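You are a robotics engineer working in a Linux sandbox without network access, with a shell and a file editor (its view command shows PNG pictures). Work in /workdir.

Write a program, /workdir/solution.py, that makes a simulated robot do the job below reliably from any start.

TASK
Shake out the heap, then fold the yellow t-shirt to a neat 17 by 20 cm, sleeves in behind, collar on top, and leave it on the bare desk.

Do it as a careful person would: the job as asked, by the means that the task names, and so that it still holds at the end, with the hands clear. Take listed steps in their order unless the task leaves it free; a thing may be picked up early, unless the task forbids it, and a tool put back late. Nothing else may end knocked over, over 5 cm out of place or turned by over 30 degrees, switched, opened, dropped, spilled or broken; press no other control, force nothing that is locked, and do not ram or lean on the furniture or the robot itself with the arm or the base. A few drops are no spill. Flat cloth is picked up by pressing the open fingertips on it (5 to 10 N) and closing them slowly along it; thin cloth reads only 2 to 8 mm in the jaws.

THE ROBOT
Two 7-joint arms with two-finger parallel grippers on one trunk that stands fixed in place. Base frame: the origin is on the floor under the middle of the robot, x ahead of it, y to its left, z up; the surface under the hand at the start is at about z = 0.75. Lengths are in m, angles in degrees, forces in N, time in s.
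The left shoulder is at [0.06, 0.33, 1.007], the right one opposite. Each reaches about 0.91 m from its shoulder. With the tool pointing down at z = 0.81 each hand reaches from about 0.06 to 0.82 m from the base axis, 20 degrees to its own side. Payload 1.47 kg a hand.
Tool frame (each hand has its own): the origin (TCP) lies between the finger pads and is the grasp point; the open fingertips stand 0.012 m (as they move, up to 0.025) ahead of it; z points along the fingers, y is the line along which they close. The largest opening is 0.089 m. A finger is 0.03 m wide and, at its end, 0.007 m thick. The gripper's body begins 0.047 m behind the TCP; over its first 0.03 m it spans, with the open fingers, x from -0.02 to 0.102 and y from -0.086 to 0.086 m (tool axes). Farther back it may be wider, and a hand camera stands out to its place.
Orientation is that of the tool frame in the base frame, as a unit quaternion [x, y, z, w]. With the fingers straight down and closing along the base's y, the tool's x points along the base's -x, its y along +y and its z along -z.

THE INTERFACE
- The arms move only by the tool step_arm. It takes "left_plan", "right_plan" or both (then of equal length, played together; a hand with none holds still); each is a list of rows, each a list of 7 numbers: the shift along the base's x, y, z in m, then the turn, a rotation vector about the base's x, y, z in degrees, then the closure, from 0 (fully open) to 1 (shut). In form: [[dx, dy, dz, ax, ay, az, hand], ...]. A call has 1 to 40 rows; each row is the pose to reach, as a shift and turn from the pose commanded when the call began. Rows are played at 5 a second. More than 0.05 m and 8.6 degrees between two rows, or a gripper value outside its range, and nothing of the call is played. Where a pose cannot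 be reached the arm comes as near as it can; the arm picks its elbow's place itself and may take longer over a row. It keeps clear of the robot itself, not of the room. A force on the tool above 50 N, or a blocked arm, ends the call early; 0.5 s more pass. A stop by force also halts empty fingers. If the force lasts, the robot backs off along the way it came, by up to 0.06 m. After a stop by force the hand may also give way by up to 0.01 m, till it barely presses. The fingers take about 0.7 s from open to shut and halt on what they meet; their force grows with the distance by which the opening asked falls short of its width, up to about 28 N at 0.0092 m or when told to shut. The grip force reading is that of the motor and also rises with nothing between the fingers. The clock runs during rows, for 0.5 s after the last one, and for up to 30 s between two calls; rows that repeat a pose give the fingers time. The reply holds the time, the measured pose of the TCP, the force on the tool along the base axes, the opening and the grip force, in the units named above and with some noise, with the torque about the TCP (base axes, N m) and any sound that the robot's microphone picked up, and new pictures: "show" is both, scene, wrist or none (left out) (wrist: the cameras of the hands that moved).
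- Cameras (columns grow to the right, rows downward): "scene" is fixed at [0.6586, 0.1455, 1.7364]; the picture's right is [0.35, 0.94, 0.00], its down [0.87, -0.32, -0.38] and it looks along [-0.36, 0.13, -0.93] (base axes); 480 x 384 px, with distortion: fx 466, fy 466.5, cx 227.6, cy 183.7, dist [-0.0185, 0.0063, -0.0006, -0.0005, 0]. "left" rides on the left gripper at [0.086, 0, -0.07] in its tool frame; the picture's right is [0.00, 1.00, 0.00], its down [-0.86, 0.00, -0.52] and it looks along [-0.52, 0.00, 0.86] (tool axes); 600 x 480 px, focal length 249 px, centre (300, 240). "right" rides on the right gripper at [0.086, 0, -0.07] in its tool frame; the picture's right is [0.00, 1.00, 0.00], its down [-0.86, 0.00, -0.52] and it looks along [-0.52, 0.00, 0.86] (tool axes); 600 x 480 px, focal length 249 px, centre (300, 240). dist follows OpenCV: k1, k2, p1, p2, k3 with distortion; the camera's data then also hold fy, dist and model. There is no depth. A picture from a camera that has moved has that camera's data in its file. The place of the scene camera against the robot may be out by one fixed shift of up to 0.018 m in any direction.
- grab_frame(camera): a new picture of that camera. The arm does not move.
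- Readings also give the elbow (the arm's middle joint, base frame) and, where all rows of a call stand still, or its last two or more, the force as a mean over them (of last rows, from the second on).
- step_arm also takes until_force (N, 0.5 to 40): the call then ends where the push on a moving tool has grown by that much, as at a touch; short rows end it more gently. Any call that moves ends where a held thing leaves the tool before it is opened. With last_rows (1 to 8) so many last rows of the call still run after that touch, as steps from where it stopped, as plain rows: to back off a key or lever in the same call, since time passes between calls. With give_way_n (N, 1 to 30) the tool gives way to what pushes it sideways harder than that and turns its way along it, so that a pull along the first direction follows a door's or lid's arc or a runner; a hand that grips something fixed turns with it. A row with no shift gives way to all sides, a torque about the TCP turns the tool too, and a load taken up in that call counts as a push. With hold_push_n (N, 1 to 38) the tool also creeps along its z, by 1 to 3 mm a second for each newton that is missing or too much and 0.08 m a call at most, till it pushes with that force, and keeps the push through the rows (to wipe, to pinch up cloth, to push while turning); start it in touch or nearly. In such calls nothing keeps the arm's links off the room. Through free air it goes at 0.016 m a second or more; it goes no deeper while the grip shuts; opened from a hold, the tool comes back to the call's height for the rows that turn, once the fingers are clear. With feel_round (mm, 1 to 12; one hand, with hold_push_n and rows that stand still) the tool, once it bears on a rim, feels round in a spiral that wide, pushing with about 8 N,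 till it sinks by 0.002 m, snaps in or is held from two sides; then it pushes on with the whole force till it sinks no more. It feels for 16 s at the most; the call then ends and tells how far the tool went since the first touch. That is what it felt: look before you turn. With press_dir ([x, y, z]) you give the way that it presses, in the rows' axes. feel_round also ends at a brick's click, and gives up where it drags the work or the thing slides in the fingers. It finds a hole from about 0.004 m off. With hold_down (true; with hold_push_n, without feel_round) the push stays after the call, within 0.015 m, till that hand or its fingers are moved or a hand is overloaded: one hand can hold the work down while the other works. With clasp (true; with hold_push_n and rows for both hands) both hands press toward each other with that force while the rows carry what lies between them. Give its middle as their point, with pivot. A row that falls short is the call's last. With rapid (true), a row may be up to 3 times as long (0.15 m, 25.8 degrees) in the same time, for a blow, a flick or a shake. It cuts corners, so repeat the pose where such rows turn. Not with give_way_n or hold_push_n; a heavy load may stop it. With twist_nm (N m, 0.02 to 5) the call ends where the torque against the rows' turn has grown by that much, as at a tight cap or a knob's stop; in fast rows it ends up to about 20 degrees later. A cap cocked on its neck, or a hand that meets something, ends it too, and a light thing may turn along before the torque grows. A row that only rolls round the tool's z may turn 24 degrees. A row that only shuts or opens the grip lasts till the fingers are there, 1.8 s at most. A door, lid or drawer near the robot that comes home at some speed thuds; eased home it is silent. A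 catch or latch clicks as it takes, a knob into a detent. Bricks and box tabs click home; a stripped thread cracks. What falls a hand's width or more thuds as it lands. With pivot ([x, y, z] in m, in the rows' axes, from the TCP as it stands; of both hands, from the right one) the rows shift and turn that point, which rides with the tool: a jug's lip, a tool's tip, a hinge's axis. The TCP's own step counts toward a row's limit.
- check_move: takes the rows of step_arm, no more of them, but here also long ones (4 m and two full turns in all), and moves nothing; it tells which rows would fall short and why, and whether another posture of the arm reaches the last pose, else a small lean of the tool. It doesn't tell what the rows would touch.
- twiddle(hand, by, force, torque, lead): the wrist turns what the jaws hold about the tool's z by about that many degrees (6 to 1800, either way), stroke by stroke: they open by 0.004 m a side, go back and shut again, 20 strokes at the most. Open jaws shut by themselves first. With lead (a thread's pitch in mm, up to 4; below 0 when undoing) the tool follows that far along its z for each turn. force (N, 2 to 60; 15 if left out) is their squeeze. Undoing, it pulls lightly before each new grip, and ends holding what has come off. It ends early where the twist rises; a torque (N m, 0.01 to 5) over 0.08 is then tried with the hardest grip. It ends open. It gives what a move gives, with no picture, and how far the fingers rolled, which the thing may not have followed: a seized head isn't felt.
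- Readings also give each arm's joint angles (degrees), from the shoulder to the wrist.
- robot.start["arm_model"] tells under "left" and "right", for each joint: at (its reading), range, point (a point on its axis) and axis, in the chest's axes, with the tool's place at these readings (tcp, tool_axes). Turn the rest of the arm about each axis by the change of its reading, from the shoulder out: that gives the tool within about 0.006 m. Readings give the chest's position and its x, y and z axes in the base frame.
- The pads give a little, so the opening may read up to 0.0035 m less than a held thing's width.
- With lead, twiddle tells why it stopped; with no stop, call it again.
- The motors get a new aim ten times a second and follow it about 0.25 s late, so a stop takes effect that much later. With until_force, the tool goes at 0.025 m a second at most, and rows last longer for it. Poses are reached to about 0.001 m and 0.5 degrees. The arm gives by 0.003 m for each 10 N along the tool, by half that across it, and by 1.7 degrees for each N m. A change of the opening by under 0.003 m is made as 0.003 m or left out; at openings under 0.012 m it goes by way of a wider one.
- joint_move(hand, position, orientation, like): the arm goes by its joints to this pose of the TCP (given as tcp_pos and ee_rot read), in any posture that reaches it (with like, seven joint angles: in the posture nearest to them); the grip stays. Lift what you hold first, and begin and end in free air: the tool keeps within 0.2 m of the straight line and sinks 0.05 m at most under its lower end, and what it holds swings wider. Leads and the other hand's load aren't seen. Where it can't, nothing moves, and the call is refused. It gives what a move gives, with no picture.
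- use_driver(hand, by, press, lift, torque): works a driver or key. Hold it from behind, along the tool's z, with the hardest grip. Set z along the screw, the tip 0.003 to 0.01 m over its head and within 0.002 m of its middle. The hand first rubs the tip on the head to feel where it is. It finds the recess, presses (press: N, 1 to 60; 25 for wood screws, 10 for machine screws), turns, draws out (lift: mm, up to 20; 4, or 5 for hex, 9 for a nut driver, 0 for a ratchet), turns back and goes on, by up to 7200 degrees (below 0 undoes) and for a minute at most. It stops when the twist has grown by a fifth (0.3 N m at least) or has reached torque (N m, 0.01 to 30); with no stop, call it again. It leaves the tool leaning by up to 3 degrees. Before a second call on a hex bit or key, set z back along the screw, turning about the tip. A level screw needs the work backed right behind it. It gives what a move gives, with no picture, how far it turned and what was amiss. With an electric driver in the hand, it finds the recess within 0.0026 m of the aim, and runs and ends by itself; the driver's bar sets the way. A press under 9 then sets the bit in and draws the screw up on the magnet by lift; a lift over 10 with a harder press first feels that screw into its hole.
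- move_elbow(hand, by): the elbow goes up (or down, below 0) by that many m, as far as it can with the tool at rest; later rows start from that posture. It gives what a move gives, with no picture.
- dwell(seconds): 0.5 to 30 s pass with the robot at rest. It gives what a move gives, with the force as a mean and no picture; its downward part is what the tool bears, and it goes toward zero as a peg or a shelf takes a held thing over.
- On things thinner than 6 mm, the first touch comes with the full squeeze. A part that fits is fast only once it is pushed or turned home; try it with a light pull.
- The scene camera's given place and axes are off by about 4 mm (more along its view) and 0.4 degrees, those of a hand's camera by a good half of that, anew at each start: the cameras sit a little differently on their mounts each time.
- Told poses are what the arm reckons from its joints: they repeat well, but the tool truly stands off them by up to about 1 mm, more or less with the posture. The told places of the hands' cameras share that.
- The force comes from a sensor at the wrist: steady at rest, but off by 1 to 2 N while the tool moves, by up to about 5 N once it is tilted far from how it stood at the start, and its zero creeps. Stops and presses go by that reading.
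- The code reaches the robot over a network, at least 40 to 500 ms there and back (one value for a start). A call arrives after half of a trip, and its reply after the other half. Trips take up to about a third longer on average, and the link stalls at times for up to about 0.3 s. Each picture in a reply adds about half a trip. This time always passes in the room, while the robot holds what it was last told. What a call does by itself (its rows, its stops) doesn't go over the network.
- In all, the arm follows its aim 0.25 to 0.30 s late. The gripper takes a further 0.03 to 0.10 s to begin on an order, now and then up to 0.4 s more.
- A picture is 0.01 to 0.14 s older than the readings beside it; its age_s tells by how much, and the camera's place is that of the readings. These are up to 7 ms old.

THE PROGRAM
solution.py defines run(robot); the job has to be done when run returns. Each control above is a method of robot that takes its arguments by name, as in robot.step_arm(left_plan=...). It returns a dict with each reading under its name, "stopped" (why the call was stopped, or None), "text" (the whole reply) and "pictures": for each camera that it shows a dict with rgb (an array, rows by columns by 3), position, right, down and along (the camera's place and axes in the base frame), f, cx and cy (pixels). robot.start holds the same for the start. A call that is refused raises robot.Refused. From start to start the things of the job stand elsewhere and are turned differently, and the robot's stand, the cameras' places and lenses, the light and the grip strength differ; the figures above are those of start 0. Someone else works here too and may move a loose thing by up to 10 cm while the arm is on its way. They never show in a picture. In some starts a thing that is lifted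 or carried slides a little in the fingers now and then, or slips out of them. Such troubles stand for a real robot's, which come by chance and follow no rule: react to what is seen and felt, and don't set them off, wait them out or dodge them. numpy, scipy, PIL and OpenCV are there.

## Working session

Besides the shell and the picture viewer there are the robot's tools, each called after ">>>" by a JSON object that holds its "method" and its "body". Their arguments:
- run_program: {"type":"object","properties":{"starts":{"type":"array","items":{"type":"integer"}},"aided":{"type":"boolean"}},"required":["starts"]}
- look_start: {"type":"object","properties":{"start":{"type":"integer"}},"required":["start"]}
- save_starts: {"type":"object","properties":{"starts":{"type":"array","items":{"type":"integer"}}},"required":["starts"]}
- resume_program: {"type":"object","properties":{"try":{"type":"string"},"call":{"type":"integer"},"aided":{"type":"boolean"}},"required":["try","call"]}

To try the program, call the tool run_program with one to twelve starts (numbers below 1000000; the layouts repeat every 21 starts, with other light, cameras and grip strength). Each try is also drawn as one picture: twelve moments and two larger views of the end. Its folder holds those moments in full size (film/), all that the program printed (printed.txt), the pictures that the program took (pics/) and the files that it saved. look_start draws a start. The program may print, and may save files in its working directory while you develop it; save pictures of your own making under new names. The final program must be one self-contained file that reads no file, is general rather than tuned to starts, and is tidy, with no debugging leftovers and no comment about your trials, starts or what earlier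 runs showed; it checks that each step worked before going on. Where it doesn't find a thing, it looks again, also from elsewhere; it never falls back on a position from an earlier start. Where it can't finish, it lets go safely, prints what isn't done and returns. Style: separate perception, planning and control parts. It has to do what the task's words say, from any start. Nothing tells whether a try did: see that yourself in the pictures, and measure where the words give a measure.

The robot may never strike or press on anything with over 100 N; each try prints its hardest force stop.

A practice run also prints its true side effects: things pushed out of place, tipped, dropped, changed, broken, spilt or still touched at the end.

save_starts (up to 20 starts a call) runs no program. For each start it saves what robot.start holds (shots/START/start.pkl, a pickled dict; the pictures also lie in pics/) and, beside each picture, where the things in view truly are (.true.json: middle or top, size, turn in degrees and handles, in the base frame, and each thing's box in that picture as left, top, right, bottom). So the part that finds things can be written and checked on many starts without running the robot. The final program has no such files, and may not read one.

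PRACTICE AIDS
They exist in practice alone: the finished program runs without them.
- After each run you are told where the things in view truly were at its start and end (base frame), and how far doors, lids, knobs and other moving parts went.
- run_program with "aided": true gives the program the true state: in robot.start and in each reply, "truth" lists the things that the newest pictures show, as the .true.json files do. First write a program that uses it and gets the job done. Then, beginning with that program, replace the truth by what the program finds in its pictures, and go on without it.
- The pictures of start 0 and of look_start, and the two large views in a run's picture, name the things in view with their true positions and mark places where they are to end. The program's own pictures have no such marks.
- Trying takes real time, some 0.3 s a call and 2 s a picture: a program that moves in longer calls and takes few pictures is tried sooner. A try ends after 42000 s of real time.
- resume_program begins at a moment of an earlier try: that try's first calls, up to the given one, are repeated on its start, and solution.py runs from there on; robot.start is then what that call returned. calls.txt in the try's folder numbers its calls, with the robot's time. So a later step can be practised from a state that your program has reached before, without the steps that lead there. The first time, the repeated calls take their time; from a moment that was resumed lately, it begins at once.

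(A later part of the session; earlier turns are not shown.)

```bash
cd /workdir; cat src/b_see.py src/b_fit.py
```

```text
# ---------------------------------------------------------------- perception

CELL = 0.002                    # the top view's grid: rows run along x, columns along y
GRID_CORNER = np.array([0.1, -0.6])
GRID_SHAPE = (500, 850)
GRID = GRID_CORNER + CELL * np.moveaxis(np.indices(GRID_SHAPE), 0, -1)
OWN_GRIPPER = np.array([(0, 330), (110, 330), (165, 262), (215, 262), (215, 395), (385, 395), (385, 262),
                        (435, 262), (490, 330), (600, 330), (600, 480), (0, 480)])


def to_cell(xy):
    return (np.asarray(xy)[..., :2] - GRID_CORNER) / CELL


def to_desk(cell):
    return np.asarray(cell) * CELL + GRID_CORNER


def disc(radius):
    size = 2 * int(round(radius / CELL)) + 1
    return cv2.getStructuringElement(cv2.MORPH_ELLIPSE, (size, size))


def morph(mask, operation, radius):
    return cv2.morphologyEx(mask.astype(np.uint8), operation, disc(radius)) > 0


def largest(mask):
    labels, count = ndimage.label(mask)
    return labels == 1 + np.argmax(np.bincount(labels.ravel())[1:]) if count else mask


def local_mean(values, where, radius, default):
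    def blur(image):
        small = cv2.resize(image.astype(np.float32), None, fx=0.2, fy=0.2, interpolation=cv2.INTER_AREA)
        return cv2.resize(cv2.GaussianBlur(small, (0, 0), 0.2 * radius / CELL), GRID_SHAPE[::-1])
    return (blur(values * where) + 0.01 * default) / (blur(where) + 0.01)


class DistanceField:
    """Signed distance to the edge of a mask, below zero inside it."""

    def __init__(self, mask, corner):
        self.corner = np.asarray(corner)
        outside, inside = ndimage.distance_transform_edt(~mask), ndimage.distance_transform_edt(mask)
        self.field = CELL * np.where(mask, 0.5 - inside, outside - 0.5)

    @classmethod
    def of_polygon(cls, polygon, margin=0.4):
        corner = polygon.min(0) - margin
        mask = np.zeros(((polygon.max(0) + margin - corner) / CELL).astype(int), np.uint8)
        cv2.fillPoly(mask, [np.round((polygon - corner)[:, ::-1] / CELL).astype(np.int32)], 1)
        return cls(mask > 0, corner)

    def __call__(self, points, order=1):
        cells = np.moveaxis((np.atleast_2d(points)[..., :2] - self.corner) / CELL, -1, 0)
        return ndimage.map_coordinates(self.field, cells, order=order, mode='nearest')


def pixel_of(picture, points):
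    rays = points - picture['position']
    depth = np.maximum(rays @ picture['along'], 1e-3)
    return (picture['cx'] + picture['f'] * (rays @ picture['right']) / depth,
            picture['cy'] + picture['f'] * (rays @ picture['down']) / depth)


class TopView:
    """A hand camera's picture laid onto the plane of the desk, as colour ratios that shade barely changes."""

    def __init__(self, picture, height=0.003):
        points = np.dstack([GRID, np.full(GRID_SHAPE, DESK_Z + height)])
        columns, rows = (c.astype(np.float32) for c in pixel_of(picture, points))
        clear = np.ones(picture['rgb'].shape[:2], np.uint8)
        cv2.fillPoly(clear, [OWN_GRIPPER], 0)
        self.seen = morph(cv2.remap(clear, columns, rows, cv2.INTER_NEAREST), cv2.MORPH_ERODE, 0.006)
        self.rgb = cv2.remap(np.ascontiguousarray(picture['rgb']), columns, rows, cv2.INTER_LINEAR)
        red, green, blue = np.log(cv2.GaussianBlur(self.rgb.astype(np.float32), (0, 0), 1.0) + 3).transpose(2, 0, 1)
        self.yellow = (red + green) / 2 - blue
        self.redness = red - green
        self.light = green
        self.camera = np.array(picture['position'])


class Cloth:
    """The shirt's outline and print in one top view."""

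    def __init__(self, view, mask, printed):
        self.view, self.mask = view, mask
        self.area = mask.sum() * CELL ** 2
        self.points = to_desk(np.argwhere(mask))
        self.centre = self.points.mean(0)
        self.yellow = np.median(view.yellow[mask])
        self.print_points = to_desk(np.argwhere(printed))
        self.print_area = printed.sum() * CELL ** 2
        contour = max(cv2.findContours(mask.astype(np.uint8), cv2.RETR_EXTERNAL, cv2.CHAIN_APPROX_NONE)[0], key=len)
        self.outline = to_desk(contour[:, 0, ::-1])
        self.field = DistanceField(mask, GRID_CORNER)
        steepness = ndimage.maximum_filter(ndimage.gaussian_gradient_magnitude(view.yellow, 1.0), 3)
        self.whole = bool(view.seen[self.field.field < 0.004].all())
        self.sharpness = float(np.median(steepness[contour[:, 0, 1], contour[:, 0, 0]]))

    def just_inside(self, xy, depth=0.018):
        """The place nearest to xy that lies so deep inside the outline."""
        ring = self.points[np.argsort(np.abs(self.field(self.points) + depth))[:len(self.outline) * 2]]
        return ring[np.argmin(np.linalg.norm(ring - xy, axis=1))]


def find_cloth(view, region=None, yellowest=np.inf):
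    """The shirt is the large patch that is a good deal yellower than the wood round it."""
    region = view.seen if region is None else view.seen & region
    if not region.any():
        return None
    region = region & (view.light > np.percentile(view.light[region], 75) - 1.4)
    yellow = np.where(region, np.minimum(view.yellow, yellowest), -1).astype(np.float32)
    solid = cv2.erode(cv2.GaussianBlur(yellow, (0, 0), 1.5), disc(0.012))
    peak = np.sort(solid, axis=None)[-int(0.0015 / CELL ** 2)]
    core = largest(morph(yellow > peak - 0.12, cv2.MORPH_OPEN, 0.004))
    if not core.any():
        return None
    level = np.median(yellow[core])
    distance = ndimage.distance_transform_edt(~core) * CELL
    around = yellow[region & (distance > 0.02) & (distance < 0.15) & (yellow < level - 0.15)]
    if around.size < 500:
        return None
    wood = np.percentile(around, 75)
    if level - wood < 0.2:
        return None
    threshold = wood + 0.5 * (level - wood)
    for _ in range(4):
        plain = morph(yellow > threshold, cv2.MORPH_OPEN, 0.004)
        labels, _ = ndimage.label(morph(plain, cv2.MORPH_DILATE, 0.004))
        plain &= labels == np.bincount(labels[core]).argmax()
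        if not plain.any():
            return None
        bare = region & (yellow < threshold) & ~ndimage.binary_fill_holes(morph(plain, cv2.MORPH_DILATE, 0.006))
        local_wood = local_mean(np.maximum(yellow, wood - 0.15), bare, 0.025, wood)
        threshold = local_wood + max(0.13, 0.42 * np.median((yellow - local_wood)[plain]))
    redness = np.median(view.redness[plain])
    coloured = (view.yellow < wood - 0.3) | (view.redness > redness + 0.25)
    hull = ndimage.binary_fill_holes(morph(plain, cv2.MORPH_CLOSE, 0.02))
    inked = coloured & hull & ~plain
    mask = ndimage.binary_fill_holes(morph(plain | (morph(inked, cv2.MORPH_DILATE, 0.006) & hull),
                                           cv2.MORPH_CLOSE, 0.003))
    printed = mask & ((view.redness < redness - 0.3) | (view.redness > redness + 0.25))
    cloth = Cloth(view, largest(mask), morph(printed, cv2.MORPH_OPEN, 0.002))
    return cloth if 0.006 < cloth.area < 0.16 and cloth.sharpness > 0.04 else None


def first_edge(views, cloth, axis, sign, band):
    """Goes from the shirt along x (axis 0) or y (axis 1) to the first straight edge that runs through a band."""
    low, high = np.clip(np.round((np.array(band) - GRID_CORNER[1 - axis]) / CELL).astype(int), 0, None)
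    strength = np.zeros(GRID_SHAPE[axis])
    hidden = np.moveaxis(morph(cloth.mask, cv2.MORPH_DILATE, 0.03), axis, 0)[:, low:high]
    for view in views:
        seen = np.moveaxis(morph(view.seen, cv2.MORPH_ERODE, 0.008), axis, 0)[:, low:high] & ~hidden
        change = sum(weight * np.abs(ndimage.gaussian_filter(channel, 1.5, order=(1 - axis, axis)))
                     for weight, channel in ((1, view.yellow), (1, view.redness), (0.5, view.light)))
        change = np.moveaxis(change, axis, 0)[:, low:high]
        rows = np.flatnonzero(seen.sum(1) * CELL > 0.08)
        median = np.ma.median(np.ma.array(change[rows], mask=~seen[rows]), axis=1)
        strength[rows] = np.maximum(strength[rows], median)
    ahead = np.arange(int(to_cell(cloth.centre)[axis]), GRID_SHAPE[axis] if sign > 0 else -1, sign)
    strong = np.flatnonzero(strength[ahead] > 0.045)
    if not strong.size:
        return None
    near = ahead[strong[0]:strong[0] + 6]
    return float(GRID_CORNER[axis] + CELL * near[np.argmax(strength[near])])


class Desk:
    """The desk's edges and the wall at its end, with the distances to what stands on it and to what lies on it."""

    def __init__(self, views, cloth, near, far, left):
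        self.near, self.far, self.left = near, far, left
        x, y = np.moveaxis(GRID, -1, 0)
        strip = (x > near + 0.004) & (x < far - 0.004)
        self.surround = (x > near - 0.07) & (x < far + 0.02) & (y < left)
        bare, thin = np.zeros(GRID_SHAPE, bool), np.zeros(GRID_SHAPE, bool)
        for view in views:
            top = strip & (y < left - 0.004) & view.seen
            wood = top & (view.yellow > np.percentile(view.yellow[top], 60) - 0.12)
            even = top & (ndimage.gaussian_gradient_magnitude(view.yellow, 2) < 0.014)
            labels, count = ndimage.label(morph(even, cv2.MORPH_OPEN, 0.006))
            share = ndimage.mean(wood, labels, np.arange(count + 1))
            bare |= wood | ((share > 0.3)[labels] & (labels > 0))
            pale = cv2.morphologyEx(view.yellow, cv2.MORPH_BLACKHAT, disc(0.008)) > 0.15
            thin |= pale & morph(top, cv2.MORPH_ERODE, 0.008)
        tall = morph(strip & ~bare, cv2.MORPH_OPEN, 0.03)
        tall |= tall[int(to_cell((far - 0.03, 0))[0])] & (x >= far - 0.03)
        labels, _ = ndimage.label(thin & ~morph(cloth.mask, cv2.MORPH_DILATE, 0.05), np.ones((3, 3)))
        thin = (np.bincount(labels.ravel()) > 80)[labels] & (labels > 0)
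        self.clearance = DistanceField(tall | (y > left), GRID_CORNER)
        self.bareness = DistanceField(tall | thin | (y > left), GRID_CORNER)

    def inset(self, xy):
        """How far places lie inside the near and the far edge."""
        x = np.asarray(xy)[..., 0]
        return np.minimum(x - self.near, self.far - x)


def find_edges(views, cloth):
    """The desk's near, far and left edge round the shirt; None for one that is not in view."""
    x, y = cloth.centre
    near = first_edge(views, cloth, 0, -1, (y - 0.3, y + 0.1))
    far = first_edge(views, cloth, 0, 1, (y - 0.2, y + 0.1))
    left = first_edge(views, cloth, 1, 1, (near or x - 0.1, far or x + 0.25))
    return near, far, left


# The flat shirt in its own axes: along it from the hem toward the collar, then across it.
HALF_OUTLINE = np.array([(0, 0.146), (0.208, 0.145), (0.197, 0.184), (0.27, 0.232), (0.338, 0.125),
                         (0.378, 0.046), (0.366, 0.02)])
OUTLINE = np.vstack([HALF_OUTLINE, HALF_OUTLINE[::-1] * (1, -1)])
SHIRT_MIDDLE = np.array([0.19, 0.0])
HEM, COLLAR = HALF_OUTLINE[0, 1], HALF_OUTLINE[:, 0].max()


def resample(polygon, count):
    closed = np.vstack([polygon, polygon[:1]])
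    along = np.r_[0, np.cumsum(np.linalg.norm(np.diff(closed, axis=0), axis=1))]
    stations = np.linspace(0, along[-1], count, endpoint=False)
    return np.column_stack([np.interp(stations, along, closed[:, i]) for i in (0, 1)])


SHIRT_FIELD = DistanceField.of_polygon(OUTLINE)
SHIRT_RIM = resample(OUTLINE, 90)


class Lie:
    """How the shirt lies: place and heading of its main part, and at most one crease over which the rest is turned."""

    def __init__(self, numbers):
        self.numbers = np.asarray(numbers, float)
        self.middle = self.numbers[:2]
        self.along = direction(np.degrees(self.numbers[2]))
        self.across = left_of(self.along)
        self.creased = len(numbers) > 3
        if self.creased:
            self.normal, self.offset = direction(np.degrees(self.numbers[3])), self.numbers[4]
        self.error = np.inf

    @classmethod
    def with_hem_at(cls, xy, degrees):
        """A flat lie from the middle of its hem and the heading of its collar."""
        return cls([*(xy + SHIRT_MIDDLE[0] * direction(degrees)), np.radians(degrees)])

    def shifted(self, by):
        return Lie([*(self.middle + by), self.numbers[2]])

    def beyond(self, xy):
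        """How far a place on the desk lies past the crease."""
        return xy @ self.normal - self.offset if self.creased else np.full(np.shape(xy)[:-1], -np.inf)

    def mirrored(self, xy):
        return xy - 2 * self.beyond(xy)[..., None] * self.normal

    def spread(self, own):
        """Where a point of the shirt would lie with the crease opened."""
        return self.middle + (np.asarray(own) - SHIRT_MIDDLE) @ np.array([self.along, self.across])

    def place(self, own):
        xy = self.spread(own)
        return np.where(self.beyond(xy)[..., None] > 0, self.mirrored(xy), xy) if self.creased else xy

    def own(self, xy):
        return (xy - self.middle) @ np.array([self.along, self.across]).T + SHIRT_MIDDLE

    def layers(self, xy):
        """Signed distances from a place on the desk to the main part and to the turned part."""
        main = SHIRT_FIELD(self.own(xy))
        return main, SHIRT_FIELD(self.own(self.mirrored(xy))) if self.creased else np.full(main.shape, np.inf)

    def misfit(self, rim, field):
        return np.r_[np.maximum(self.beyond(rim), np.minimum(*self.layers(rim))),
                     np.maximum(0, field(self.place(SHIRT_RIM)))]


def rated(fit):
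    lie = Lie(fit.x)
    lie.error = float(np.sqrt(np.mean(fit.fun ** 2)))
    return lie


def first_guesses(cloth, rim, crease, count):
    """The best few places and headings of the shirt on a coarse grid, for one crease or none."""
    steps = np.arange(-0.16, 0.161, 0.02)
    middles = cloth.centre + np.stack(np.meshgrid(steps, steps), -1).reshape(-1, 2)
    sides = [rim[::2]]
    if crease:
        turned = Lie([0, 0, 0, *crease])
        middles = middles[turned.beyond(middles) < 0.01]
        sides = [rim[turned.beyond(rim) < -0.015][::2]]
        sides.append(turned.mirrored(sides[0]))
    guesses = []
    for angle in np.radians(np.arange(0, 360, 10)):
        lie = Lie([0, 0, angle])
        gaps = np.min([SHIRT_FIELD(lie.own(side - middles[:, None]), order=0) for side in sides], axis=0)
        costs = np.minimum(np.abs(gaps), 0.04).mean(1)
        guesses.append((costs.min(), [*middles[costs.argmin()], angle, *crease]))
    return [numbers for _, numbers in sorted(guesses)[:count]]


def fit_lie(cloth, creased):
    """The lie of a flat or of a once creased shirt whose outline is nearest to the one seen."""
    rim = resample(cloth.outline, 110)
    creases = [()]
    if creased:
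        hull = cv2.approxPolyDP(cv2.convexHull(rim.astype(np.float32)), 0.012, True)[:, 0].astype(float)
        sides = sorted(zip(hull, np.roll(hull, -1, 0)), key=lambda side: -np.linalg.norm(side[1] - side[0]))[:4]
        normals = [left_of(unit(b - a)) * np.sign(left_of(b - a) @ (a - cloth.centre)) for a, b in sides]
        creases = [(np.radians(heading(n)), (rim @ n).max() - 0.004) for n in normals]
    fits = [optimize.least_squares(lambda numbers: Lie(numbers).misfit(rim, cloth.field), guess, loss='cauchy',
                                   f_scale=0.01, x_scale=[1, 1, 5, 5, 1][:len(guess)], max_nfev=25)
            for crease in creases for guess in first_guesses(cloth, rim, crease, 6)]
    return rated(min(fits, key=lambda fit: fit.cost))


def fit_template(cloth, template, guesses):
    """The lie near one of the guesses that brings points of the shirt's edge nearest to the outline seen."""
    fits = [optimize.least_squares(lambda numbers: cloth.field(Lie(numbers).spread(template)), guess, loss='soft_l1',
                                   f_scale=0.004, x_scale=[1, 1, 5]) for guess in guesses]
    return rated(min(fits, key=lambda fit: fit.cost))


def fit_hem(cloth):
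    """The lie whose hem and lower sides fit the outline, whatever the rest of the shirt does."""
    side = np.linspace((0.015, HEM), (0.16, HEM), 12)
    template = np.vstack([side, side * (1, -1), np.linspace((0, 0.015 - HEM), (0, HEM - 0.015), 16)])
    guesses = []
    for angle in np.radians(np.arange(0, 360, 5)):
        lie = Lie([0, 0, angle])
        along, across = lie.own(cloth.outline).T
        lower = across[along < along.min() + 0.1]
        guess = [*lie.spread((along.min() + 0.004 + SHIRT_MIDDLE[0], (lower.min() + lower.max()) / 2)), angle]
        guesses.append((np.abs(cloth.field(Lie(guess).spread(template))).mean(), guess))
    return fit_template(cloth, template, [guess for _, guess in sorted(guesses)[:6]])


def seam_contrast(cloth, lie, radii, sweep):
    """How much darker than its sides the best matching arc near a seam of the collar is."""
    angles = np.radians(np.linspace(-sweep, sweep, 31))
    normals = np.column_stack([-np.cos(angles), np.sin(angles)])
    steps = np.arange(-0.012, 0.0121, 0.001)
    arcs = (COLLAR, 0) + normals * radii + np.stack(np.meshgrid(steps, steps), -1).reshape(-1, 1, 2)
    outer, seam, inner = (ndimage.map_coordinates(
        cloth.view.light, np.moveaxis(to_cell(lie.place(arcs + aside * normals)), -1, 0), order=1)
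        for aside in (0.005, 0, -0.005))
    return float(np.percentile(np.minimum(outer, inner) - seam, 30, axis=1).max())


def neckline_shows(cloth, lie):
    """Whether the deep neckline of the shirt's front is to be seen."""
    return seam_contrast(cloth, lie, (0.065, 0.056), 55) > 0.025


def front_up(cloth, lie, trust_back):
    """Whether the main part lies front up, told by the neckline; that of the back is the less certain sign."""
    turned = bool(lie.beyond(lie.spread((0.345, 0))) > 0)
    if neckline_shows(cloth, lie):
        return not turned
    if trust_back and seam_contrast(cloth, lie, (0.026, 0.06), 35) > 0.03:
        return turned
    return None


def outermost(cloth, lie, side, band):
    """(along, across) of the outline's point that lies farthest to one side within a band along the shirt."""
    own = lie.own(cloth.outline) * (1, side)
    own = own[(own[:, 0] > band[0]) & (own[:, 0] < band[1])]
    if not len(own):
        raise Setback('the shirt does not lie as expected')
    return own[own[:, 1].argmax()]


def hem_corner(cloth, lie, side):
    own = lie.own(cloth.outline) * (1, side)
    return own[np.argmax(own[:, 1] - 0.6 * own[:, 0])]


def topmost(cloth, lie, across):
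    """How far the cloth reaches toward the collar on a line along the shirt."""
    own = lie.own(cloth.outline)
    return own[np.abs(own[:, 1] - across) < 0.008, 0].max(initial=0)


def shoulders(cloth, lie):
    """Pinch places for the left and the right hand that take the shoulders with the flaps lying on them."""
    sides = [side * np.clip(outermost(cloth, lie, side, (0.29, 0.335))[1] - 0.011, 0.06, 0.085) for side in (-1, 1)]
    holds = np.array([(topmost(cloth, lie, across) - 0.02, across) for across in sides])
    if holds[:, 0].min() < 0.29:
        raise Setback('the collar end does not lie open')
    return holds


def follow(before, lie, cloth, kept, expected):
    """The lie after a move, from the part of the outline that kept its shape."""
    own = lie.own(resample(before.outline, 160))
    return fit_template(cloth, own[kept(*own.T)], [expected.shifted(step * expected.along).numbers
                                                   for step in (-0.03, 0, 0.03)])


def hem_half(picture, before, lie, expected):
    """The lie of the half that stays on the desk while the collar half is held up; as expected if it is not plain."""
    along, across = np.moveaxis(expected.own(GRID), -1, 0)
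    region = (along > -0.07) & (along < 0.13) & (np.abs(across) < 0.14)
    cloth = find_cloth(TopView(picture, 0.011), region, before.yellow)
    seen = cloth and follow(before, lie, cloth, lambda along, _: along < 0.09, expected)
    print('NOTE drawn', seen and ((expected.own(seen.spread((0, 0))) * 1e3).round(), round(heading(expected.own(expected.middle + seen.along) - SHIRT_MIDDLE)), round(seen.error * 1e3, 1)), 'draw', lie.own(expected.spread((0, 0)))[0].round(3))
    return seen if seen and seen.error < 0.008 and np.linalg.norm(seen.middle - expected.middle) < 0.05 else expected


def centred(cloth, lie):
    """The lie on the middle line of a shirt whose sides are folded in."""
    for _ in range(2):
        own = lie.own(cloth.points)
        stations = np.linspace(own[:, 0].min() + 0.04, own[:, 0].max() - 0.06, 14)
        middles = [(cut.min() + cut.max()) / 2 for cut in (own[np.abs(own[:, 0] - s) < 0.005, 1] for s in stations)]
        slope, offset = np.polyfit(stations, middles, 1)
        hem = np.percentile(own[np.abs(own[:, 1] - offset) < 0.05, 0], 0.5)
        lie = Lie.with_hem_at(lie.spread((hem, offset + slope * hem)), heading(lie.along + slope * lie.across))
    return lie


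class Sheet:
    """What a look at the shirt tells before the folding begins."""

    def __init__(self, cloth, trust_back):
        self.cloth, self.lie, self.hem, self.front_up = cloth, None, None, None
        if cloth.area < 0.05:
            return
        lie = min((fit_lie(cloth, creased) for creased in (False, True)), key=lambda fit: fit.error)
        hem = fit_hem(cloth)
        self.front_up = front_up(cloth, lie, trust_back)
        if lie.error < (0.0085 if self.front_up is None else 0.015):
            self.lie = lie
        if hem.error < 0.0065:
            self.hem = hem
            if self.lie is not None and self.front_up is None and self.lie.along @ hem.along > 0.9:
                self.front_up = self.hem_front_up() or None

    def hem_front_up(self):
        """Whether the part at the free hem lies front up."""
        if self.lie is not None and self.front_up is not None:
            return self.front_up != bool(self.lie.beyond(self.lie.spread((0.02, 0))) > 0)
        return (self.hem.own(self.cloth.print_points)[:, 0] < 0.23).sum() * CELL ** 2 > 0.0002

    def sleeves_out(self):
        return min(outermost(self.cloth, self.hem, side, (0.18, 0.4))[1] for side in (-1, 1)) > 0.18

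    def lies_open(self):
        """Whether neither the collar nor a shoulder is turned over, and neither sleeve is tucked under the body."""
        tops = [topmost(self.cloth, self.hem, side * across) - least for side in (-1, 1)
                for across, least in ((0, 0.35), (0.045, 0.358), (0.1, 0.333))]
        return self.cloth.area > 0.105 and self.sleeves_out() and min(tops) > 0


class Package:
    """The measures of the folded shirt; its lie begins at the end where the collar is."""

    def __init__(self, cloth, lie):
        middle, sizes, angle = cv2.minAreaRect(cloth.outline.astype(np.float32))
        quarters = round((heading(lie.along) - angle) / 90)
        self.length, self.width = sizes[::-1] if quarters % 2 else sizes
        along = direction(angle + 90 * quarters)
        self.cloth, self.lie = cloth, Lie.with_hem_at(middle - along * self.length / 2, heading(along))
        self.fullness = cloth.area / (self.length * self.width)
        tops = [Lie.with_hem_at(self.lie.spread((COLLAR + short, 0)), heading(-along)) for short in (0, 0.02, 0.04)]
        self.collar_on_top = any(neckline_shows(cloth, top) for top in tops)
```

```bash
cd /workdir; cat src/c_plan.py src/d_ctl.py
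```

```text
# ---------------------------------------------------------------- planning

FINGER = 0.024          # fingertips ahead of the TCP while the jaws are half shut
SHOULDER = {hand: np.array([0.06, 0.33 * SIDE[hand], 1.007]) for hand in HANDS}
UPPER_ARM, FOREARM, WRIST_OFFSET, TOOL_LENGTH = 0.298, 0.351, 0.076, 0.247
SHOULDER_LAG = np.radians(25)   # how far the upper arm may point beside the hand
HAND_HULL = np.array([(x, y, z) for xs, half, z in (((-0.015, 0.015), 0.03, FINGER), ((-0.02, 0.102), 0.086, -0.047),
                                                    ((-0.05, 0.05), 0.05, -0.14), ((-0.06, 0.06), 0.06, -0.25))
                      for x in xs for y in (-half, 0, half)])
CAMERA = np.array([0.086, 0, -0.07])
ANY_TILT = (-25, 85)
NEAREST = 0.2           # the fingertips stay this far ahead of the robot's middle
THINGS_HEIGHT = 0.18    # what stands on the desk is taken to be this tall

SLEEVE_HOLD = np.array([0.29, 0.17])
HEM_HOLD = np.array([0.012, 0.125])
SIDE_HINGE = 0.086      # from the shirt's middle line to its side folds
FOLD_SUM = 0.34         # a hold's distance from the hem before the last fold plus that after it
HOOK = 0.016            # cloth that a pinch takes up
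COLLAR_OPENING = 0.038
COLLAR_TILTS = {'left': (-20, -20), 'right': (20, 85)}    # keep two hands apart that both face left


class Pose(namedtuple('Pose', 'tip yaw tilt roll', defaults=[0.0])):
    """Fingertip place; the hand's camera faces yaw, its fingers lean that way by tilt and to the left by roll."""

    @property
    def rotation(self):
        return Rotation.from_euler('xyz', [180 + self.roll, -self.tilt, self.yaw], degrees=True)

    @property
    def tcp(self):
        return self.tip - self.rotation.apply([0, 0, FINGER])

    @property
    def height(self):
        return self.tip[2] - DESK_Z

    def shifted(self, by):
        return self._replace(tip=self.tip + by)

    def toward(self, goal, share):
        return Pose(*(a + (b - a) * share for a, b in zip(self, goal)))


def outward(hand, tip):
    return heading(tip[:2] - SHOULDER[hand][:2])


class Reach:
    """Chooses poses that leave an arm neither stretched nor cramped, with its elbow clear of the wall."""

    def __init__(self, wall):
        self.wall = wall

    def ease(self, hand, tip, yaw, tilts):
        """How far the arm is from the nearest of these limits, for each of several tilts."""
        lean = np.radians(np.atleast_1d(tilts))[:, None]
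        fingers = np.sin(lean) * np.r_[direction(yaw), 0] - np.cos(lean) * UP
        wrist = tip - (FINGER + TOOL_LENGTH) * fingers - SHOULDER[hand]
        aside = wrist - (wrist * fingers).sum(1, keepdims=True) * fingers
        wrist -= WRIST_OFFSET * aside / np.maximum(np.linalg.norm(aside, axis=1, keepdims=True), WRIST_OFFSET)
        length, level = np.linalg.norm(wrist, axis=1), np.hypot(wrist[:, 0], wrist[:, 1]) + 1e-6
        bend = np.arccos(np.clip((UPPER_ARM ** 2 + length ** 2 - FOREARM ** 2) / (2 * UPPER_ARM * length), -1, 1))
        ahead = UPPER_ARM * np.cos(np.arctan2(wrist[:, 2], level) + bend)
        elbow = SHOULDER[hand][1] + ahead * np.sin(np.arctan2(wrist[:, 1], wrist[:, 0]) - SHOULDER_LAG * (ahead < 0))
        return np.min([UPPER_ARM + FOREARM - length, length - 0.175, level - 0.1, self.wall - 0.1 - elbow], axis=0)

    def pose(self, hand, tip, yaw=None, tilt=0, limits=ANY_TILT):
        """The pose at a fingertip place whose lean is nearest to tilt."""
        yaw = outward(hand, tip) if yaw is None else yaw
        tilts = np.arange(limits[0], min(limits[1], 50 + 150 * max(0, tip[2] - DESK_Z)) + 1, 2.5)
        strain = np.maximum(0, 0.035 - self.ease(hand, tip, yaw, tilts))
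        return Pose(np.asarray(tip, float), yaw, tilts[np.argmin(strain + 2e-4 * np.abs(tilts - tilt))])

    def toward(self, hand, tip):
        """The pose at a fingertip place in free air, or as near to it as the arm comes with ease."""
        for _ in range(20):
            pose = self.pose(hand, tip)
            if self.ease(hand, tip, pose.yaw, pose.tilt)[0] > 0.03 or np.linalg.norm(tip - SHOULDER[hand]) < 0.7:
                break
            tip = tip - 0.015 * np.r_[direction(pose.yaw), 0]
        return pose

    def look(self, hand, xy, height):
        """Aims the hand's camera at a place, with the fingers outside the picture of it."""
        yaw, choices = 0 if hand == 'left' else outward(hand, xy), []
        for rank, tilt in enumerate((20, 10, 30, 0, 40, -10)):
            ahead, _, up = Pose(np.zeros(3), 0, tilt).rotation.apply(CAMERA - (0, 0, FINGER))
            x, y = xy + ((height + up) * np.tan(np.radians(13 - tilt)) - ahead) * direction(yaw)
            tip = above((x, min(y, self.wall - 0.16)), height)
            choices.append((min(self.ease(hand, tip, yaw, tilt)[0], 0.035), -rank, Pose(tip, yaw, tilt)))
        return max(choices)[2]

    def both(self, tips):
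        """Poses for two hands side by side, turned so little toward each other that their cameras stay apart."""
        yaws = {hand: outward(hand, tip) for hand, tip in tips.items()}
        room = 30 + 500 * max(0, np.linalg.norm(tips['left'] - tips['right']) - 0.22)
        excess = max(0, yaws['right'] - yaws['left'] - room)
        spare = {hand: np.clip(0.86 - np.linalg.norm((tip - SHOULDER[hand])[:2]), 0.01, 0.3) ** 2
                 for hand, tip in tips.items()}
        return {hand: self.pose(hand, tip, yaws[hand] + SIDE[hand] * excess * spare[hand] / sum(spare.values()))
                for hand, tip in tips.items()}

    def pair(self, lie, along, height, span):
        """Both hands on a line across a lie whose collar is toward the robot."""
        return self.both({hand: above(lie.spread((along, -SIDE[hand] * span / 2)), height) for hand in HANDS})


def on_corner(pose):
    """Moves a leaning pose so that the lower corner of the fingers is what comes down on its place."""
    lean, half_width = np.radians(pose.tilt), 0.013 * np.clip(pose.tilt / 15, -1, 1)
    return pose.shifted(np.r_[half_width * np.cos(lean) * direction(pose.yaw), half_width * np.sin(lean)])


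def arc(start, end, landing):
    """Fingertip places that turn an edge of the cloth over, keeping it just short of taut."""
    length = np.linalg.norm(end - start[:2])
    return [above(start[:2] + (end - start[:2]) * (1 - np.cos(np.pi * s)) / 2,
                  (start[2] - DESK_Z) * (1 - s) + landing * s + 0.45 * length * np.sin(np.pi * s))
            for s in np.linspace(0, 1, 9)[1:]]


def jutting_corners(cloth):
    """Pinch places just inside the corners that jut out of the cloth, with the share of cloth round each."""
    kernel = disc(0.045).astype(np.float32)
    share = cv2.filter2D(cloth.mask.astype(np.float32), -1, kernel / kernel.sum())
    shares = share[tuple(np.round(to_cell(cloth.outline)).astype(int).T)]
    corners = []
    for i in np.argsort(shares):
        if all(np.linalg.norm(cloth.outline[i] - tip) > 0.05 for tip, _ in corners) and len(corners) < 8:
            corners.append((cloth.outline[i], shares[i]))
    return [(inside_of(cloth, tip), share) for tip, share in corners]


def inside_of(cloth, tip, depth=0.02):
    near = cloth.points[np.linalg.norm(cloth.points - tip, axis=1) < 0.04]
    return tip + depth * unit(near.mean(0) - tip)


def side_for(hand, is_front_up):
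    """The side of a lie that a hand has to hold if the shirt is to be laid down on its front."""
    return SIDE[hand] if is_front_up else -SIDE[hand]


def sleeve_fold(cloth, lie, side):
    """Where to take a sleeve and where to lay it, as (along, outward); None if it lies folded in."""
    along, across = outermost(cloth, lie, side, (0.235, 0.26))
    if across < SIDE_HINGE + 0.028:
        return None
    return (along, across - 0.008), (along + 0.02, 2 * SIDE_HINGE + HOOK - across)


def hem_fold(cloth, lie, side):
    """The same for a lower side; its corner, which the sleeve has drawn up, is laid back on the hem."""
    drawn_up, jut = hem_corner(cloth, lie, side)
    along, across = outermost(cloth, lie, side, max(0.05, drawn_up + 0.025) + np.array([0, 0.01]))
    flares = jut > max(SIDE_HINGE, outermost(cloth, lie, side, drawn_up + np.array([0.07, 0.08]))[1] + 0.015)
    if not flares and across < SIDE_HINGE + 0.018:
        return None
    return (along, across - 0.008), (along - max(0, drawn_up - 0.005), 2 * SIDE_HINGE + HOOK - (HEM if flares else across))


class Planner(Reach):
    """Places and tracks for each step that suit the arms and keep clear of what is on the desk."""

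    def __init__(self, desk):
        super().__init__(desk.left)
        self.desk = desk
        self.lanes = np.arange(desk.left - 0.8, desk.left - 0.25, 0.02)
        self.trail_middle = {hand: self._trail_middle(hand) for hand in HANDS}
        self.sheet_end = self._sheet_end()
        self.spot = self._spot()
        self.sleeves_end = self._sleeves_end()

    def margin(self, *waypoints):
        """The least that the hands have to spare in reach and in room; below zero the poses will not do."""
        least = np.inf
        for hand, pose in (item for waypoint in waypoints for item in waypoint.items()):
            hull = pose.tip + pose.rotation.apply(HAND_HULL - (0, 0, FINGER))
            room = np.where(hull[:, 2] < DESK_Z + THINGS_HEIGHT, self.desk.clearance(hull), self.wall - hull[:, 1])
            wrist = pose.tcp - pose.rotation.apply([0, 0, TOOL_LENGTH])
            forearm = wrist + np.outer([0, 0.06, 0.12], unit(SHOULDER[hand] - wrist))
            gap = np.hypot(np.maximum(0, self.desk.clearance(forearm)),
                           np.maximum(0, forearm[:, 2] - DESK_Z - THINGS_HEIGHT))
            room = min(room.min() - 0.02, gap.min() - 0.085, pose.tip[0] - NEAREST)
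            least = min(least, self.ease(hand, pose.tip, pose.yaw, pose.tilt)[0] - 0.02, room, 3 * room)
        return least

    def _worth(self, waypoints, cloth):
        return min(self.margin(*waypoints), self.desk.clearance(np.array(cloth)).min() - 0.02)

    def _middle_best(self, choices, worth):
        """Of the choices that are about as good as the best, the middle one."""
        values = np.array([min(worth(choice), 0.015) for choice in choices])
        good = np.flatnonzero(values > values.max() - 0.002)
        return choices[good[len(good) // 2]]

    def park(self, hand):
        y = min(0.6, self.wall - 0.19) if hand == 'left' else -0.36
        return Pose(np.array([0.35, y, DESK_Z + 0.33]), 0, 10)

    def touching(self, hand, xy, yaw=None, limits=ANY_TILT):
        return {hand: on_corner(self.pose(hand, above(xy, 0.002), yaw, 0, limits))}

    def touching_both(self, places):
        poses = self.both({hand: above(xy, 0.002) for hand, xy in places.items()})
        return {hand: on_corner(pose) for hand, pose in poses.items()}

    def first_hold(self, choices, tried):
        """The best of (hand, place, cost) for picking the shirt up by one corner."""
        def cost(choice):
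            hand, xy, own_cost = choice
            return (own_cost + 15 * max(0, 0.01 - self.margin(self.touching(hand, xy)))
                    + 0.5 * np.linalg.norm(xy - self.sheet_end.spread((0, 0))) + 0.8 * xy[0]
                    + 15 * max(0, 0.012 - self.desk.inset(xy)) + 0.05 * (hand == 'right')
                    + 0.2 * sum(np.linalg.norm(xy - place) < 0.03 for place in tried))
        return min(choices, key=cost)[:2]

    def trail(self, hand, middle=None):
        """Lowers the hanging shirt along the desk, its free end toward the other hand."""
        middle = self.trail_middle[hand] if middle is None else middle
        return [{hand: self.toward(hand, above(middle + (0, SIDE[hand] * aside), height))}
                for aside, height in ((-0.17, 0.50), (-0.13, 0.42), (0.17, 0.12), (0.25, 0.06))]

    def _trail_middle(self, hand):
        def worth(middle):
            free_end = [self.touching(other(hand), middle + (ahead, -0.13 * SIDE[hand])) for ahead in (-0.06, 0.06)]
            return self._worth(self.trail(hand, middle) + free_end,
                               [middle + (ahead, aside) for ahead in (-0.09, 0.09) for aside in (-0.22, 0, 0.22)])
        return self._middle_best([np.array([self.desk.near + 0.16, y]) for y in self.lanes], worth)

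    def laying(self, end, length, span):
        """Lays a hanging sheet down while both hands come toward the robot, to the hem line of the lie end."""
        return [self.pair(end, -back, height, span) for back, height in
                ((length + 0.03, length + 0.04), (length - 0.02, length - 0.05), (0.06, 0.04), (0, 0.012))]

    def _sheet_end(self):
        def worth(end):
            far_sleeve = [self.touching(hand, end.spread((-0.21, -0.08 * SIDE[hand]))) for hand in HANDS]
            return self._worth(self.laying(end, 0.26, 0.44) + far_sleeve,
                               [end.spread((-back, side * aside)) for side in (-1, 1)
                                for back, aside in ((0.1, 0.2), (0.24, 0.13))])
        return self._middle_best([Lie.with_hem_at((self.desk.near + 0.065, y), 180) for y in self.lanes], worth)

    def _sleeves_end(self):
        def worth(end):
            hems = [self.touching_both({hand: end.spread((-back, -SIDE[hand] * HEM_HOLD[1])) for hand in HANDS})
                    for back in (0.23, 0.27)]
            spare = self._worth(self.laying(end, SLEEVE_HOLD[0], 2 * SLEEVE_HOLD[1]) + hems,
                                [end.spread((-0.28, side * HEM)) for side in (-1, 1)])
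            return (min(spare, 0.015) - 0.05 * abs(self.spot.own(end.middle)[1])
                    + 0.1 * self.desk.inset(end.spread((0, 0))))
        return max((Lie.with_hem_at((self.desk.near + inset, y), 180)
                    for y in self.lanes if abs(y - self.spot.middle[1]) < 0.09 for inset in (0.05, 0.08)), key=worth)

    def hem_holds(self, hem):
        return self.touching_both({hand: hem.spread(HEM_HOLD * (1, -SIDE[hand])) for hand in HANDS})

    def suits(self, lie):
        """Whether an open shirt lies near enough to its spot to be folded there."""
        return np.linalg.norm(lie.middle - self.spot.middle) < 0.06 and lie.along @ self.spot.along > 0.97

    def by_hem(self, lie, stations):
        return [self.pair(lie, along, height, 2 * HEM_HOLD[1] + 0.005) for along, height in stations]

    def drawing_out(self, spot):
        """Lays the shirt down by its hem while both hands go away from the robot."""
        return self.by_hem(spot, ((0.192, 0.19), (0.072, 0.05), (HEM_HOLD[0], 0.012)))

    def tipping(self, hem, length):
        """Lifts the hem past the upright, so that a flap of the collar falls open, and stands it up again."""
        crease = min(length, 0.27)
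        aside = np.clip(hem.own(self.spot.spread((crease, 0)))[1], -0.08, 0.08)
        draw = max(0, NEAREST + 0.04 - hem.spread((crease + 0.09, 0))[0])
        lane = Lie.with_hem_at(hem.spread((-draw, aside)), heading(hem.along))
        stations = [(0.03 - crease, 0.07), (-0.14, 0.21), (0, 0.26)] + 3 * [(0.09, 0.235)] + [(0, 0.265)]
        return self.by_hem(lane, [(crease + past, height) for past, height in stations])

    def _spot(self):
        """Where the open shirt is to lie: within reach for all folds, its collar as little over the edge as can be."""
        def worth(spot):
            hem = spot.spread(np.linspace((0, -HEM), (0, HEM), 15))
            room = min(self.desk.clearance(spot.spread(OUTLINE)).min() - 0.02, self.desk.bareness(hem).min() - 0.005,
                       self.desk.inset(hem).min() - 0.035)
            if room < -0.02:
                return 5 * room
            folds = [self.side_fold(spot, side, *edge)[0] for side in (-1, 1)
                     for edge in (((0.02, 0.138), (0.02, 0.025)), ((0.25, 0.215), (0.25, -0.02)))]
            inset = spot.spread((0.37, 0))[0] - self.desk.near
            collar = [self.at_shoulders(spot, [(along + inset, -0.068), (along + inset, 0.068)])
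                      for along in (0.33, 0.17)]
            spare = min(room, self.margin(self.drawing_out(spot)[-1], *collar), *folds)
            overhang = max(0, 0.005 - self.desk.inset(spot.spread(OUTLINE)).min())
            return min(spare, 0.01) + 0.05 * min(spare, 0.04) - 0.2 * overhang - 0.04 * abs(spot.along[1])

        def spot_at(numbers):
            return Lie.with_hem_at(numbers[:2], 180 + 300 * numbers[2])
        first = max(((self.desk.near + 0.37, y, 0) for y in self.lanes), key=lambda n: worth(spot_at(n)))
        simplex = first + np.vstack([np.zeros(3), np.diag([-0.03, 0.03, -0.03])])
        return spot_at(optimize.minimize(lambda n: -worth(spot_at(n)), first, method='Nelder-Mead',
                                         options={'initial_simplex': simplex, 'maxfev': 120}).x)

    def side_fold(self, lie, side, start, end):
        """(margin, hand, yaw) for carrying an edge across the shirt, the jaws closing along the way they go."""
        places = [lie.spread(np.multiply(own, (1, side))) for own in (start, end)]
        square, choices = heading(-lie.along), []
        for hand, skew in ((hand, skew) for skew in (0, 15, 30) for hand in HANDS):
            yaw = square + np.clip(outward(hand, places[0]) - square, -skew, skew)
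            choices.append((self.margin(*(self.touching(hand, xy, yaw) for xy in places)), hand, yaw))
            if choices[-1][0] > 0.012:
                break
        return max(choices)

    def carry(self, hand, tips, yaw, tilt):
        return [{hand: self.pose(hand, tip, yaw, tilt)} for tip in tips]

    def at_shoulders(self, lie, holds, height=0.002):
        """Both hands over the narrow shirt, at holds in its own axes, their jaws closing along it."""
        return {hand: on_corner(self.pose(hand, above(xy, height), heading(-lie.across), 0, COLLAR_TILTS[hand]))
                for hand, xy in zip(HANDS, lie.spread(holds))}

    def collar_raising(self, drawn, holds):
        """Lifts the collar end till the shirt has come to the lie drawn, and stands it over the middle."""
        return [self.at_shoulders(drawn, holds - (back, 0), height)
                for back, height in ((0.06, 0.137), (holds[:, 0].mean() - 0.2, 0.145))]

    def collar_laying(self, lie, holds):
        """Rolls the collar half over low, so that the sleeves cannot swing out from under it."""
        return [self.at_shoulders(lie, holds * (-1, 1) + (FOLD_SUM + short, 0), height)
                for short, height in ((0.12, 0.085), (0.06, 0.04), (0, 0.024))]

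    def drawn(self, lie, holds):
        """The lie to which the shirt has to be drawn for both hands to reach its hem."""
        def worth(draw):
            drawn = lie.shifted(draw * lie.along)
            corners = drawn.spread([(along, across) for along in (-0.025, 0.18) for across in (-0.09, 0, 0.09)])
            spare = self.margin(self.collar_raising(drawn, holds)[0], self.collar_laying(drawn, holds + (0.03, 0))[-1])
            return min(spare, self.desk.inset(corners).min() - 0.015, self.desk.bareness(corners).min() - 0.01,
                       0.012) - 0.05 * draw
        return lie.shifted(max(np.arange(0.03, 0.225, 0.01), key=worth) * lie.along)

    def stroking(self, lie):
        """Runs the left hand's open fingers low over the folded shirt and off its collar end."""
        return [{'left': on_corner(self.pose('left', above(lie.spread((along, 0)), height), heading(-lie.along)))}
                for along, height in ((0.13, 0.06), (0.11, 0.02), (0.05, 0.01), (-0.035, 0.003), (-0.04, 0.06))]


# ---------------------------------------------------------------- control

FULL_OPENING = 0.089
OPEN, SHUT = 0.0, 1.0


def closure(opening):
    return 1 - opening / FULL_OPENING


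class ArmModel:
    """Finds the joint angles that reach a pose with the elbow up and a given twist of the upper arm."""

    ELBOW_UP = np.radians([0, 0, 0, 100, 0, 80, 0])

    def __init__(self, start, hand):
        model, chest = start['arm_model'][hand], np.array(start['chest position'])
        self.at = np.radians(model['at'])
        self.limits = np.radians(model['range'])
        self.points = np.array(model['point']) + chest
        self.axes = np.array([unit(axis) for axis in model['axis']])
        self.tcp = np.array(model['tcp']) + chest
        self.tool = Rotation.from_matrix(np.array(model['tool_axes']).T).as_matrix()

    def forward(self, angles):
        turns = Rotation.from_rotvec(self.axes * (angles - self.at)[:, None]).as_matrix()
        turn, shift, points, axes = np.eye(3), np.zeros(3), [], []
        for point, axis, step in zip(self.points, self.axes, turns):
            points.append(turn @ point + shift)
            axes.append(turn @ axis)
            shift = turn @ (point - step @ point) + shift
            turn = turn @ step
        return turn @ self.tcp + shift, turn @ self.tool, np.array(points), np.array(axes)

    def posture(self, pose, twist):
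        angles, goal, goal_turn = self.ELBOW_UP.copy(), pose.tcp, pose.rotation.as_matrix()
        for _ in range(40):
            tcp, turn, points, axes = self.forward(angles)
            error = np.r_[goal - tcp, 0.3 * Rotation.from_matrix(goal_turn @ turn.T).as_rotvec()]
            jacobian = np.vstack([np.cross(axes, tcp - points).T, 0.3 * axes.T])
            inverse = jacobian.T @ np.linalg.inv(jacobian @ jacobian.T + 1e-4 * np.eye(6))
            upright = 0.3 * (np.radians(twist) - angles[2]) * np.eye(7)[2]
            step = inverse @ error + (np.eye(7) - inverse @ jacobian) @ upright
            angles = np.clip(angles + step * min(1, 0.4 / (np.abs(step).max() + 1e-9)), *self.limits.T)
        return np.degrees(angles)


class Hands:
    """Both arms: their readings and smooth moves between poses."""

    def __init__(self, robot):
        self.robot = robot
        self.reading = robot.start
        self.troubles = (Setback, robot.Refused)
        self.models = {h: ArmModel(robot.start, h) for h in HANDS}
        self.grip = {h: SHUT if self.width(h) < 0.015 else OPEN for h in HANDS}

    def width(self, hand):
        return self.reading[hand + '_gripper_width']

    def force(self, hand):
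        return np.array(self.reading[hand + '_wrist_force'])

    def pose(self, hand):
        turn = Rotation.from_quat(self.reading[hand + '_ee_rot'])
        roll, pitch, yaw = turn.as_euler('xyz', degrees=True)
        return Pose(self.reading[hand + '_tcp_pos'] + turn.apply([0, 0, FINGER]), yaw, -pitch, roll % 360 - 180)

    def holds(self, hand):
        return self.grip[hand] == SHUT and self.width(hand) > 0.0005

    def picture(self, hand):
        return self.robot.grab_frame(camera=hand)['pictures'][hand]

    def _row(self, hand, pose, grip):
        shift = pose.tcp - self.reading[hand + '_tcp_pos']
        turn = pose.rotation * Rotation.from_quat(self.reading[hand + '_ee_rot']).inv()
        return [float(v) for v in (*shift, *turn.as_rotvec(degrees=True), grip)]

    def step(self, plans, **options):
        self.reading = self.robot.step_arm(**{h + '_plan': rows for h, rows in plans.items()}, **options)
        for hand, rows in plans.items():
            self.grip[hand] = rows[-1][6]
        return self.reading['stopped']

    def move(self, *waypoints, grip=None, stride=0.04, rapid=False, **options):
        """Goes through waypoints ({hand: Pose}); raises Setback if it is stopped or falls short."""
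        here = {h: self.pose(h) for h in HANDS if any(h in w for w in waypoints)}
        grips = {h: self.grip[h] if grip is None else grip for h in here}
        turn_stride, track = (24 if rapid else 8.2), []
        for waypoint in waypoints:
            there = {**here, **waypoint}
            rows = max(max(np.linalg.norm(there[h].tcp - here[h].tcp) / stride,
                           np.abs(np.subtract(there[h][1:], here[h][1:])).sum() / turn_stride) for h in here)
            rows = max(1, int(np.ceil(rows)))
            track += [{h: here[h].toward(there[h], i / rows) for h in here} for i in range(1, rows + 1)]
            here = there
        for first in range(0, len(track), 40):
            part = track[first:first + 40]
            stopped = self.step({h: [self._row(h, row[h], grips[h]) for row in part] for h in here},
                                rapid=rapid, **options)
            if 'until_force' in options:
                return stopped
            missed = max(np.linalg.norm(self.pose(h).tip - part[-1][h].tip) for h in here)
            if stopped or missed > 0.02:
                raise Setback(stopped or 'a pose was out of reach')
        return None

    def straighten(self, hand, pose, twist=0):
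        """Takes the arm by its joints to the elbow-up posture at a pose in free air."""
        self.reading = self.robot.joint_move(
            hand=hand, position=pose.tcp.tolist(), orientation=pose.rotation.as_quat().tolist(),
            like=self.models[hand].posture(pose, twist).tolist())

    def keep_upright(self, hand):
        """Brings the elbow back up if it has drifted to one side."""
        if abs(self.reading[hand + '_joint angles'][2]) > 25:
            with contextlib.suppress(self.robot.Refused):
                self.straighten(hand, self.pose(hand))

    def raise_straight(self, height):
        """Takes both hands straight up to a height over the desk, whichever way they are turned."""
        rise = {h: max(0.0, DESK_Z + height - self.pose(h).tip[2]) for h in HANDS}
        rows = int(np.ceil(max(rise.values()) / 0.04))
        if rows:
            self.step({h: [[0, 0, rise[h] * i / rows, 0, 0, 0, self.grip[h]] for i in range(1, rows + 1)]
                       for h in HANDS})
```

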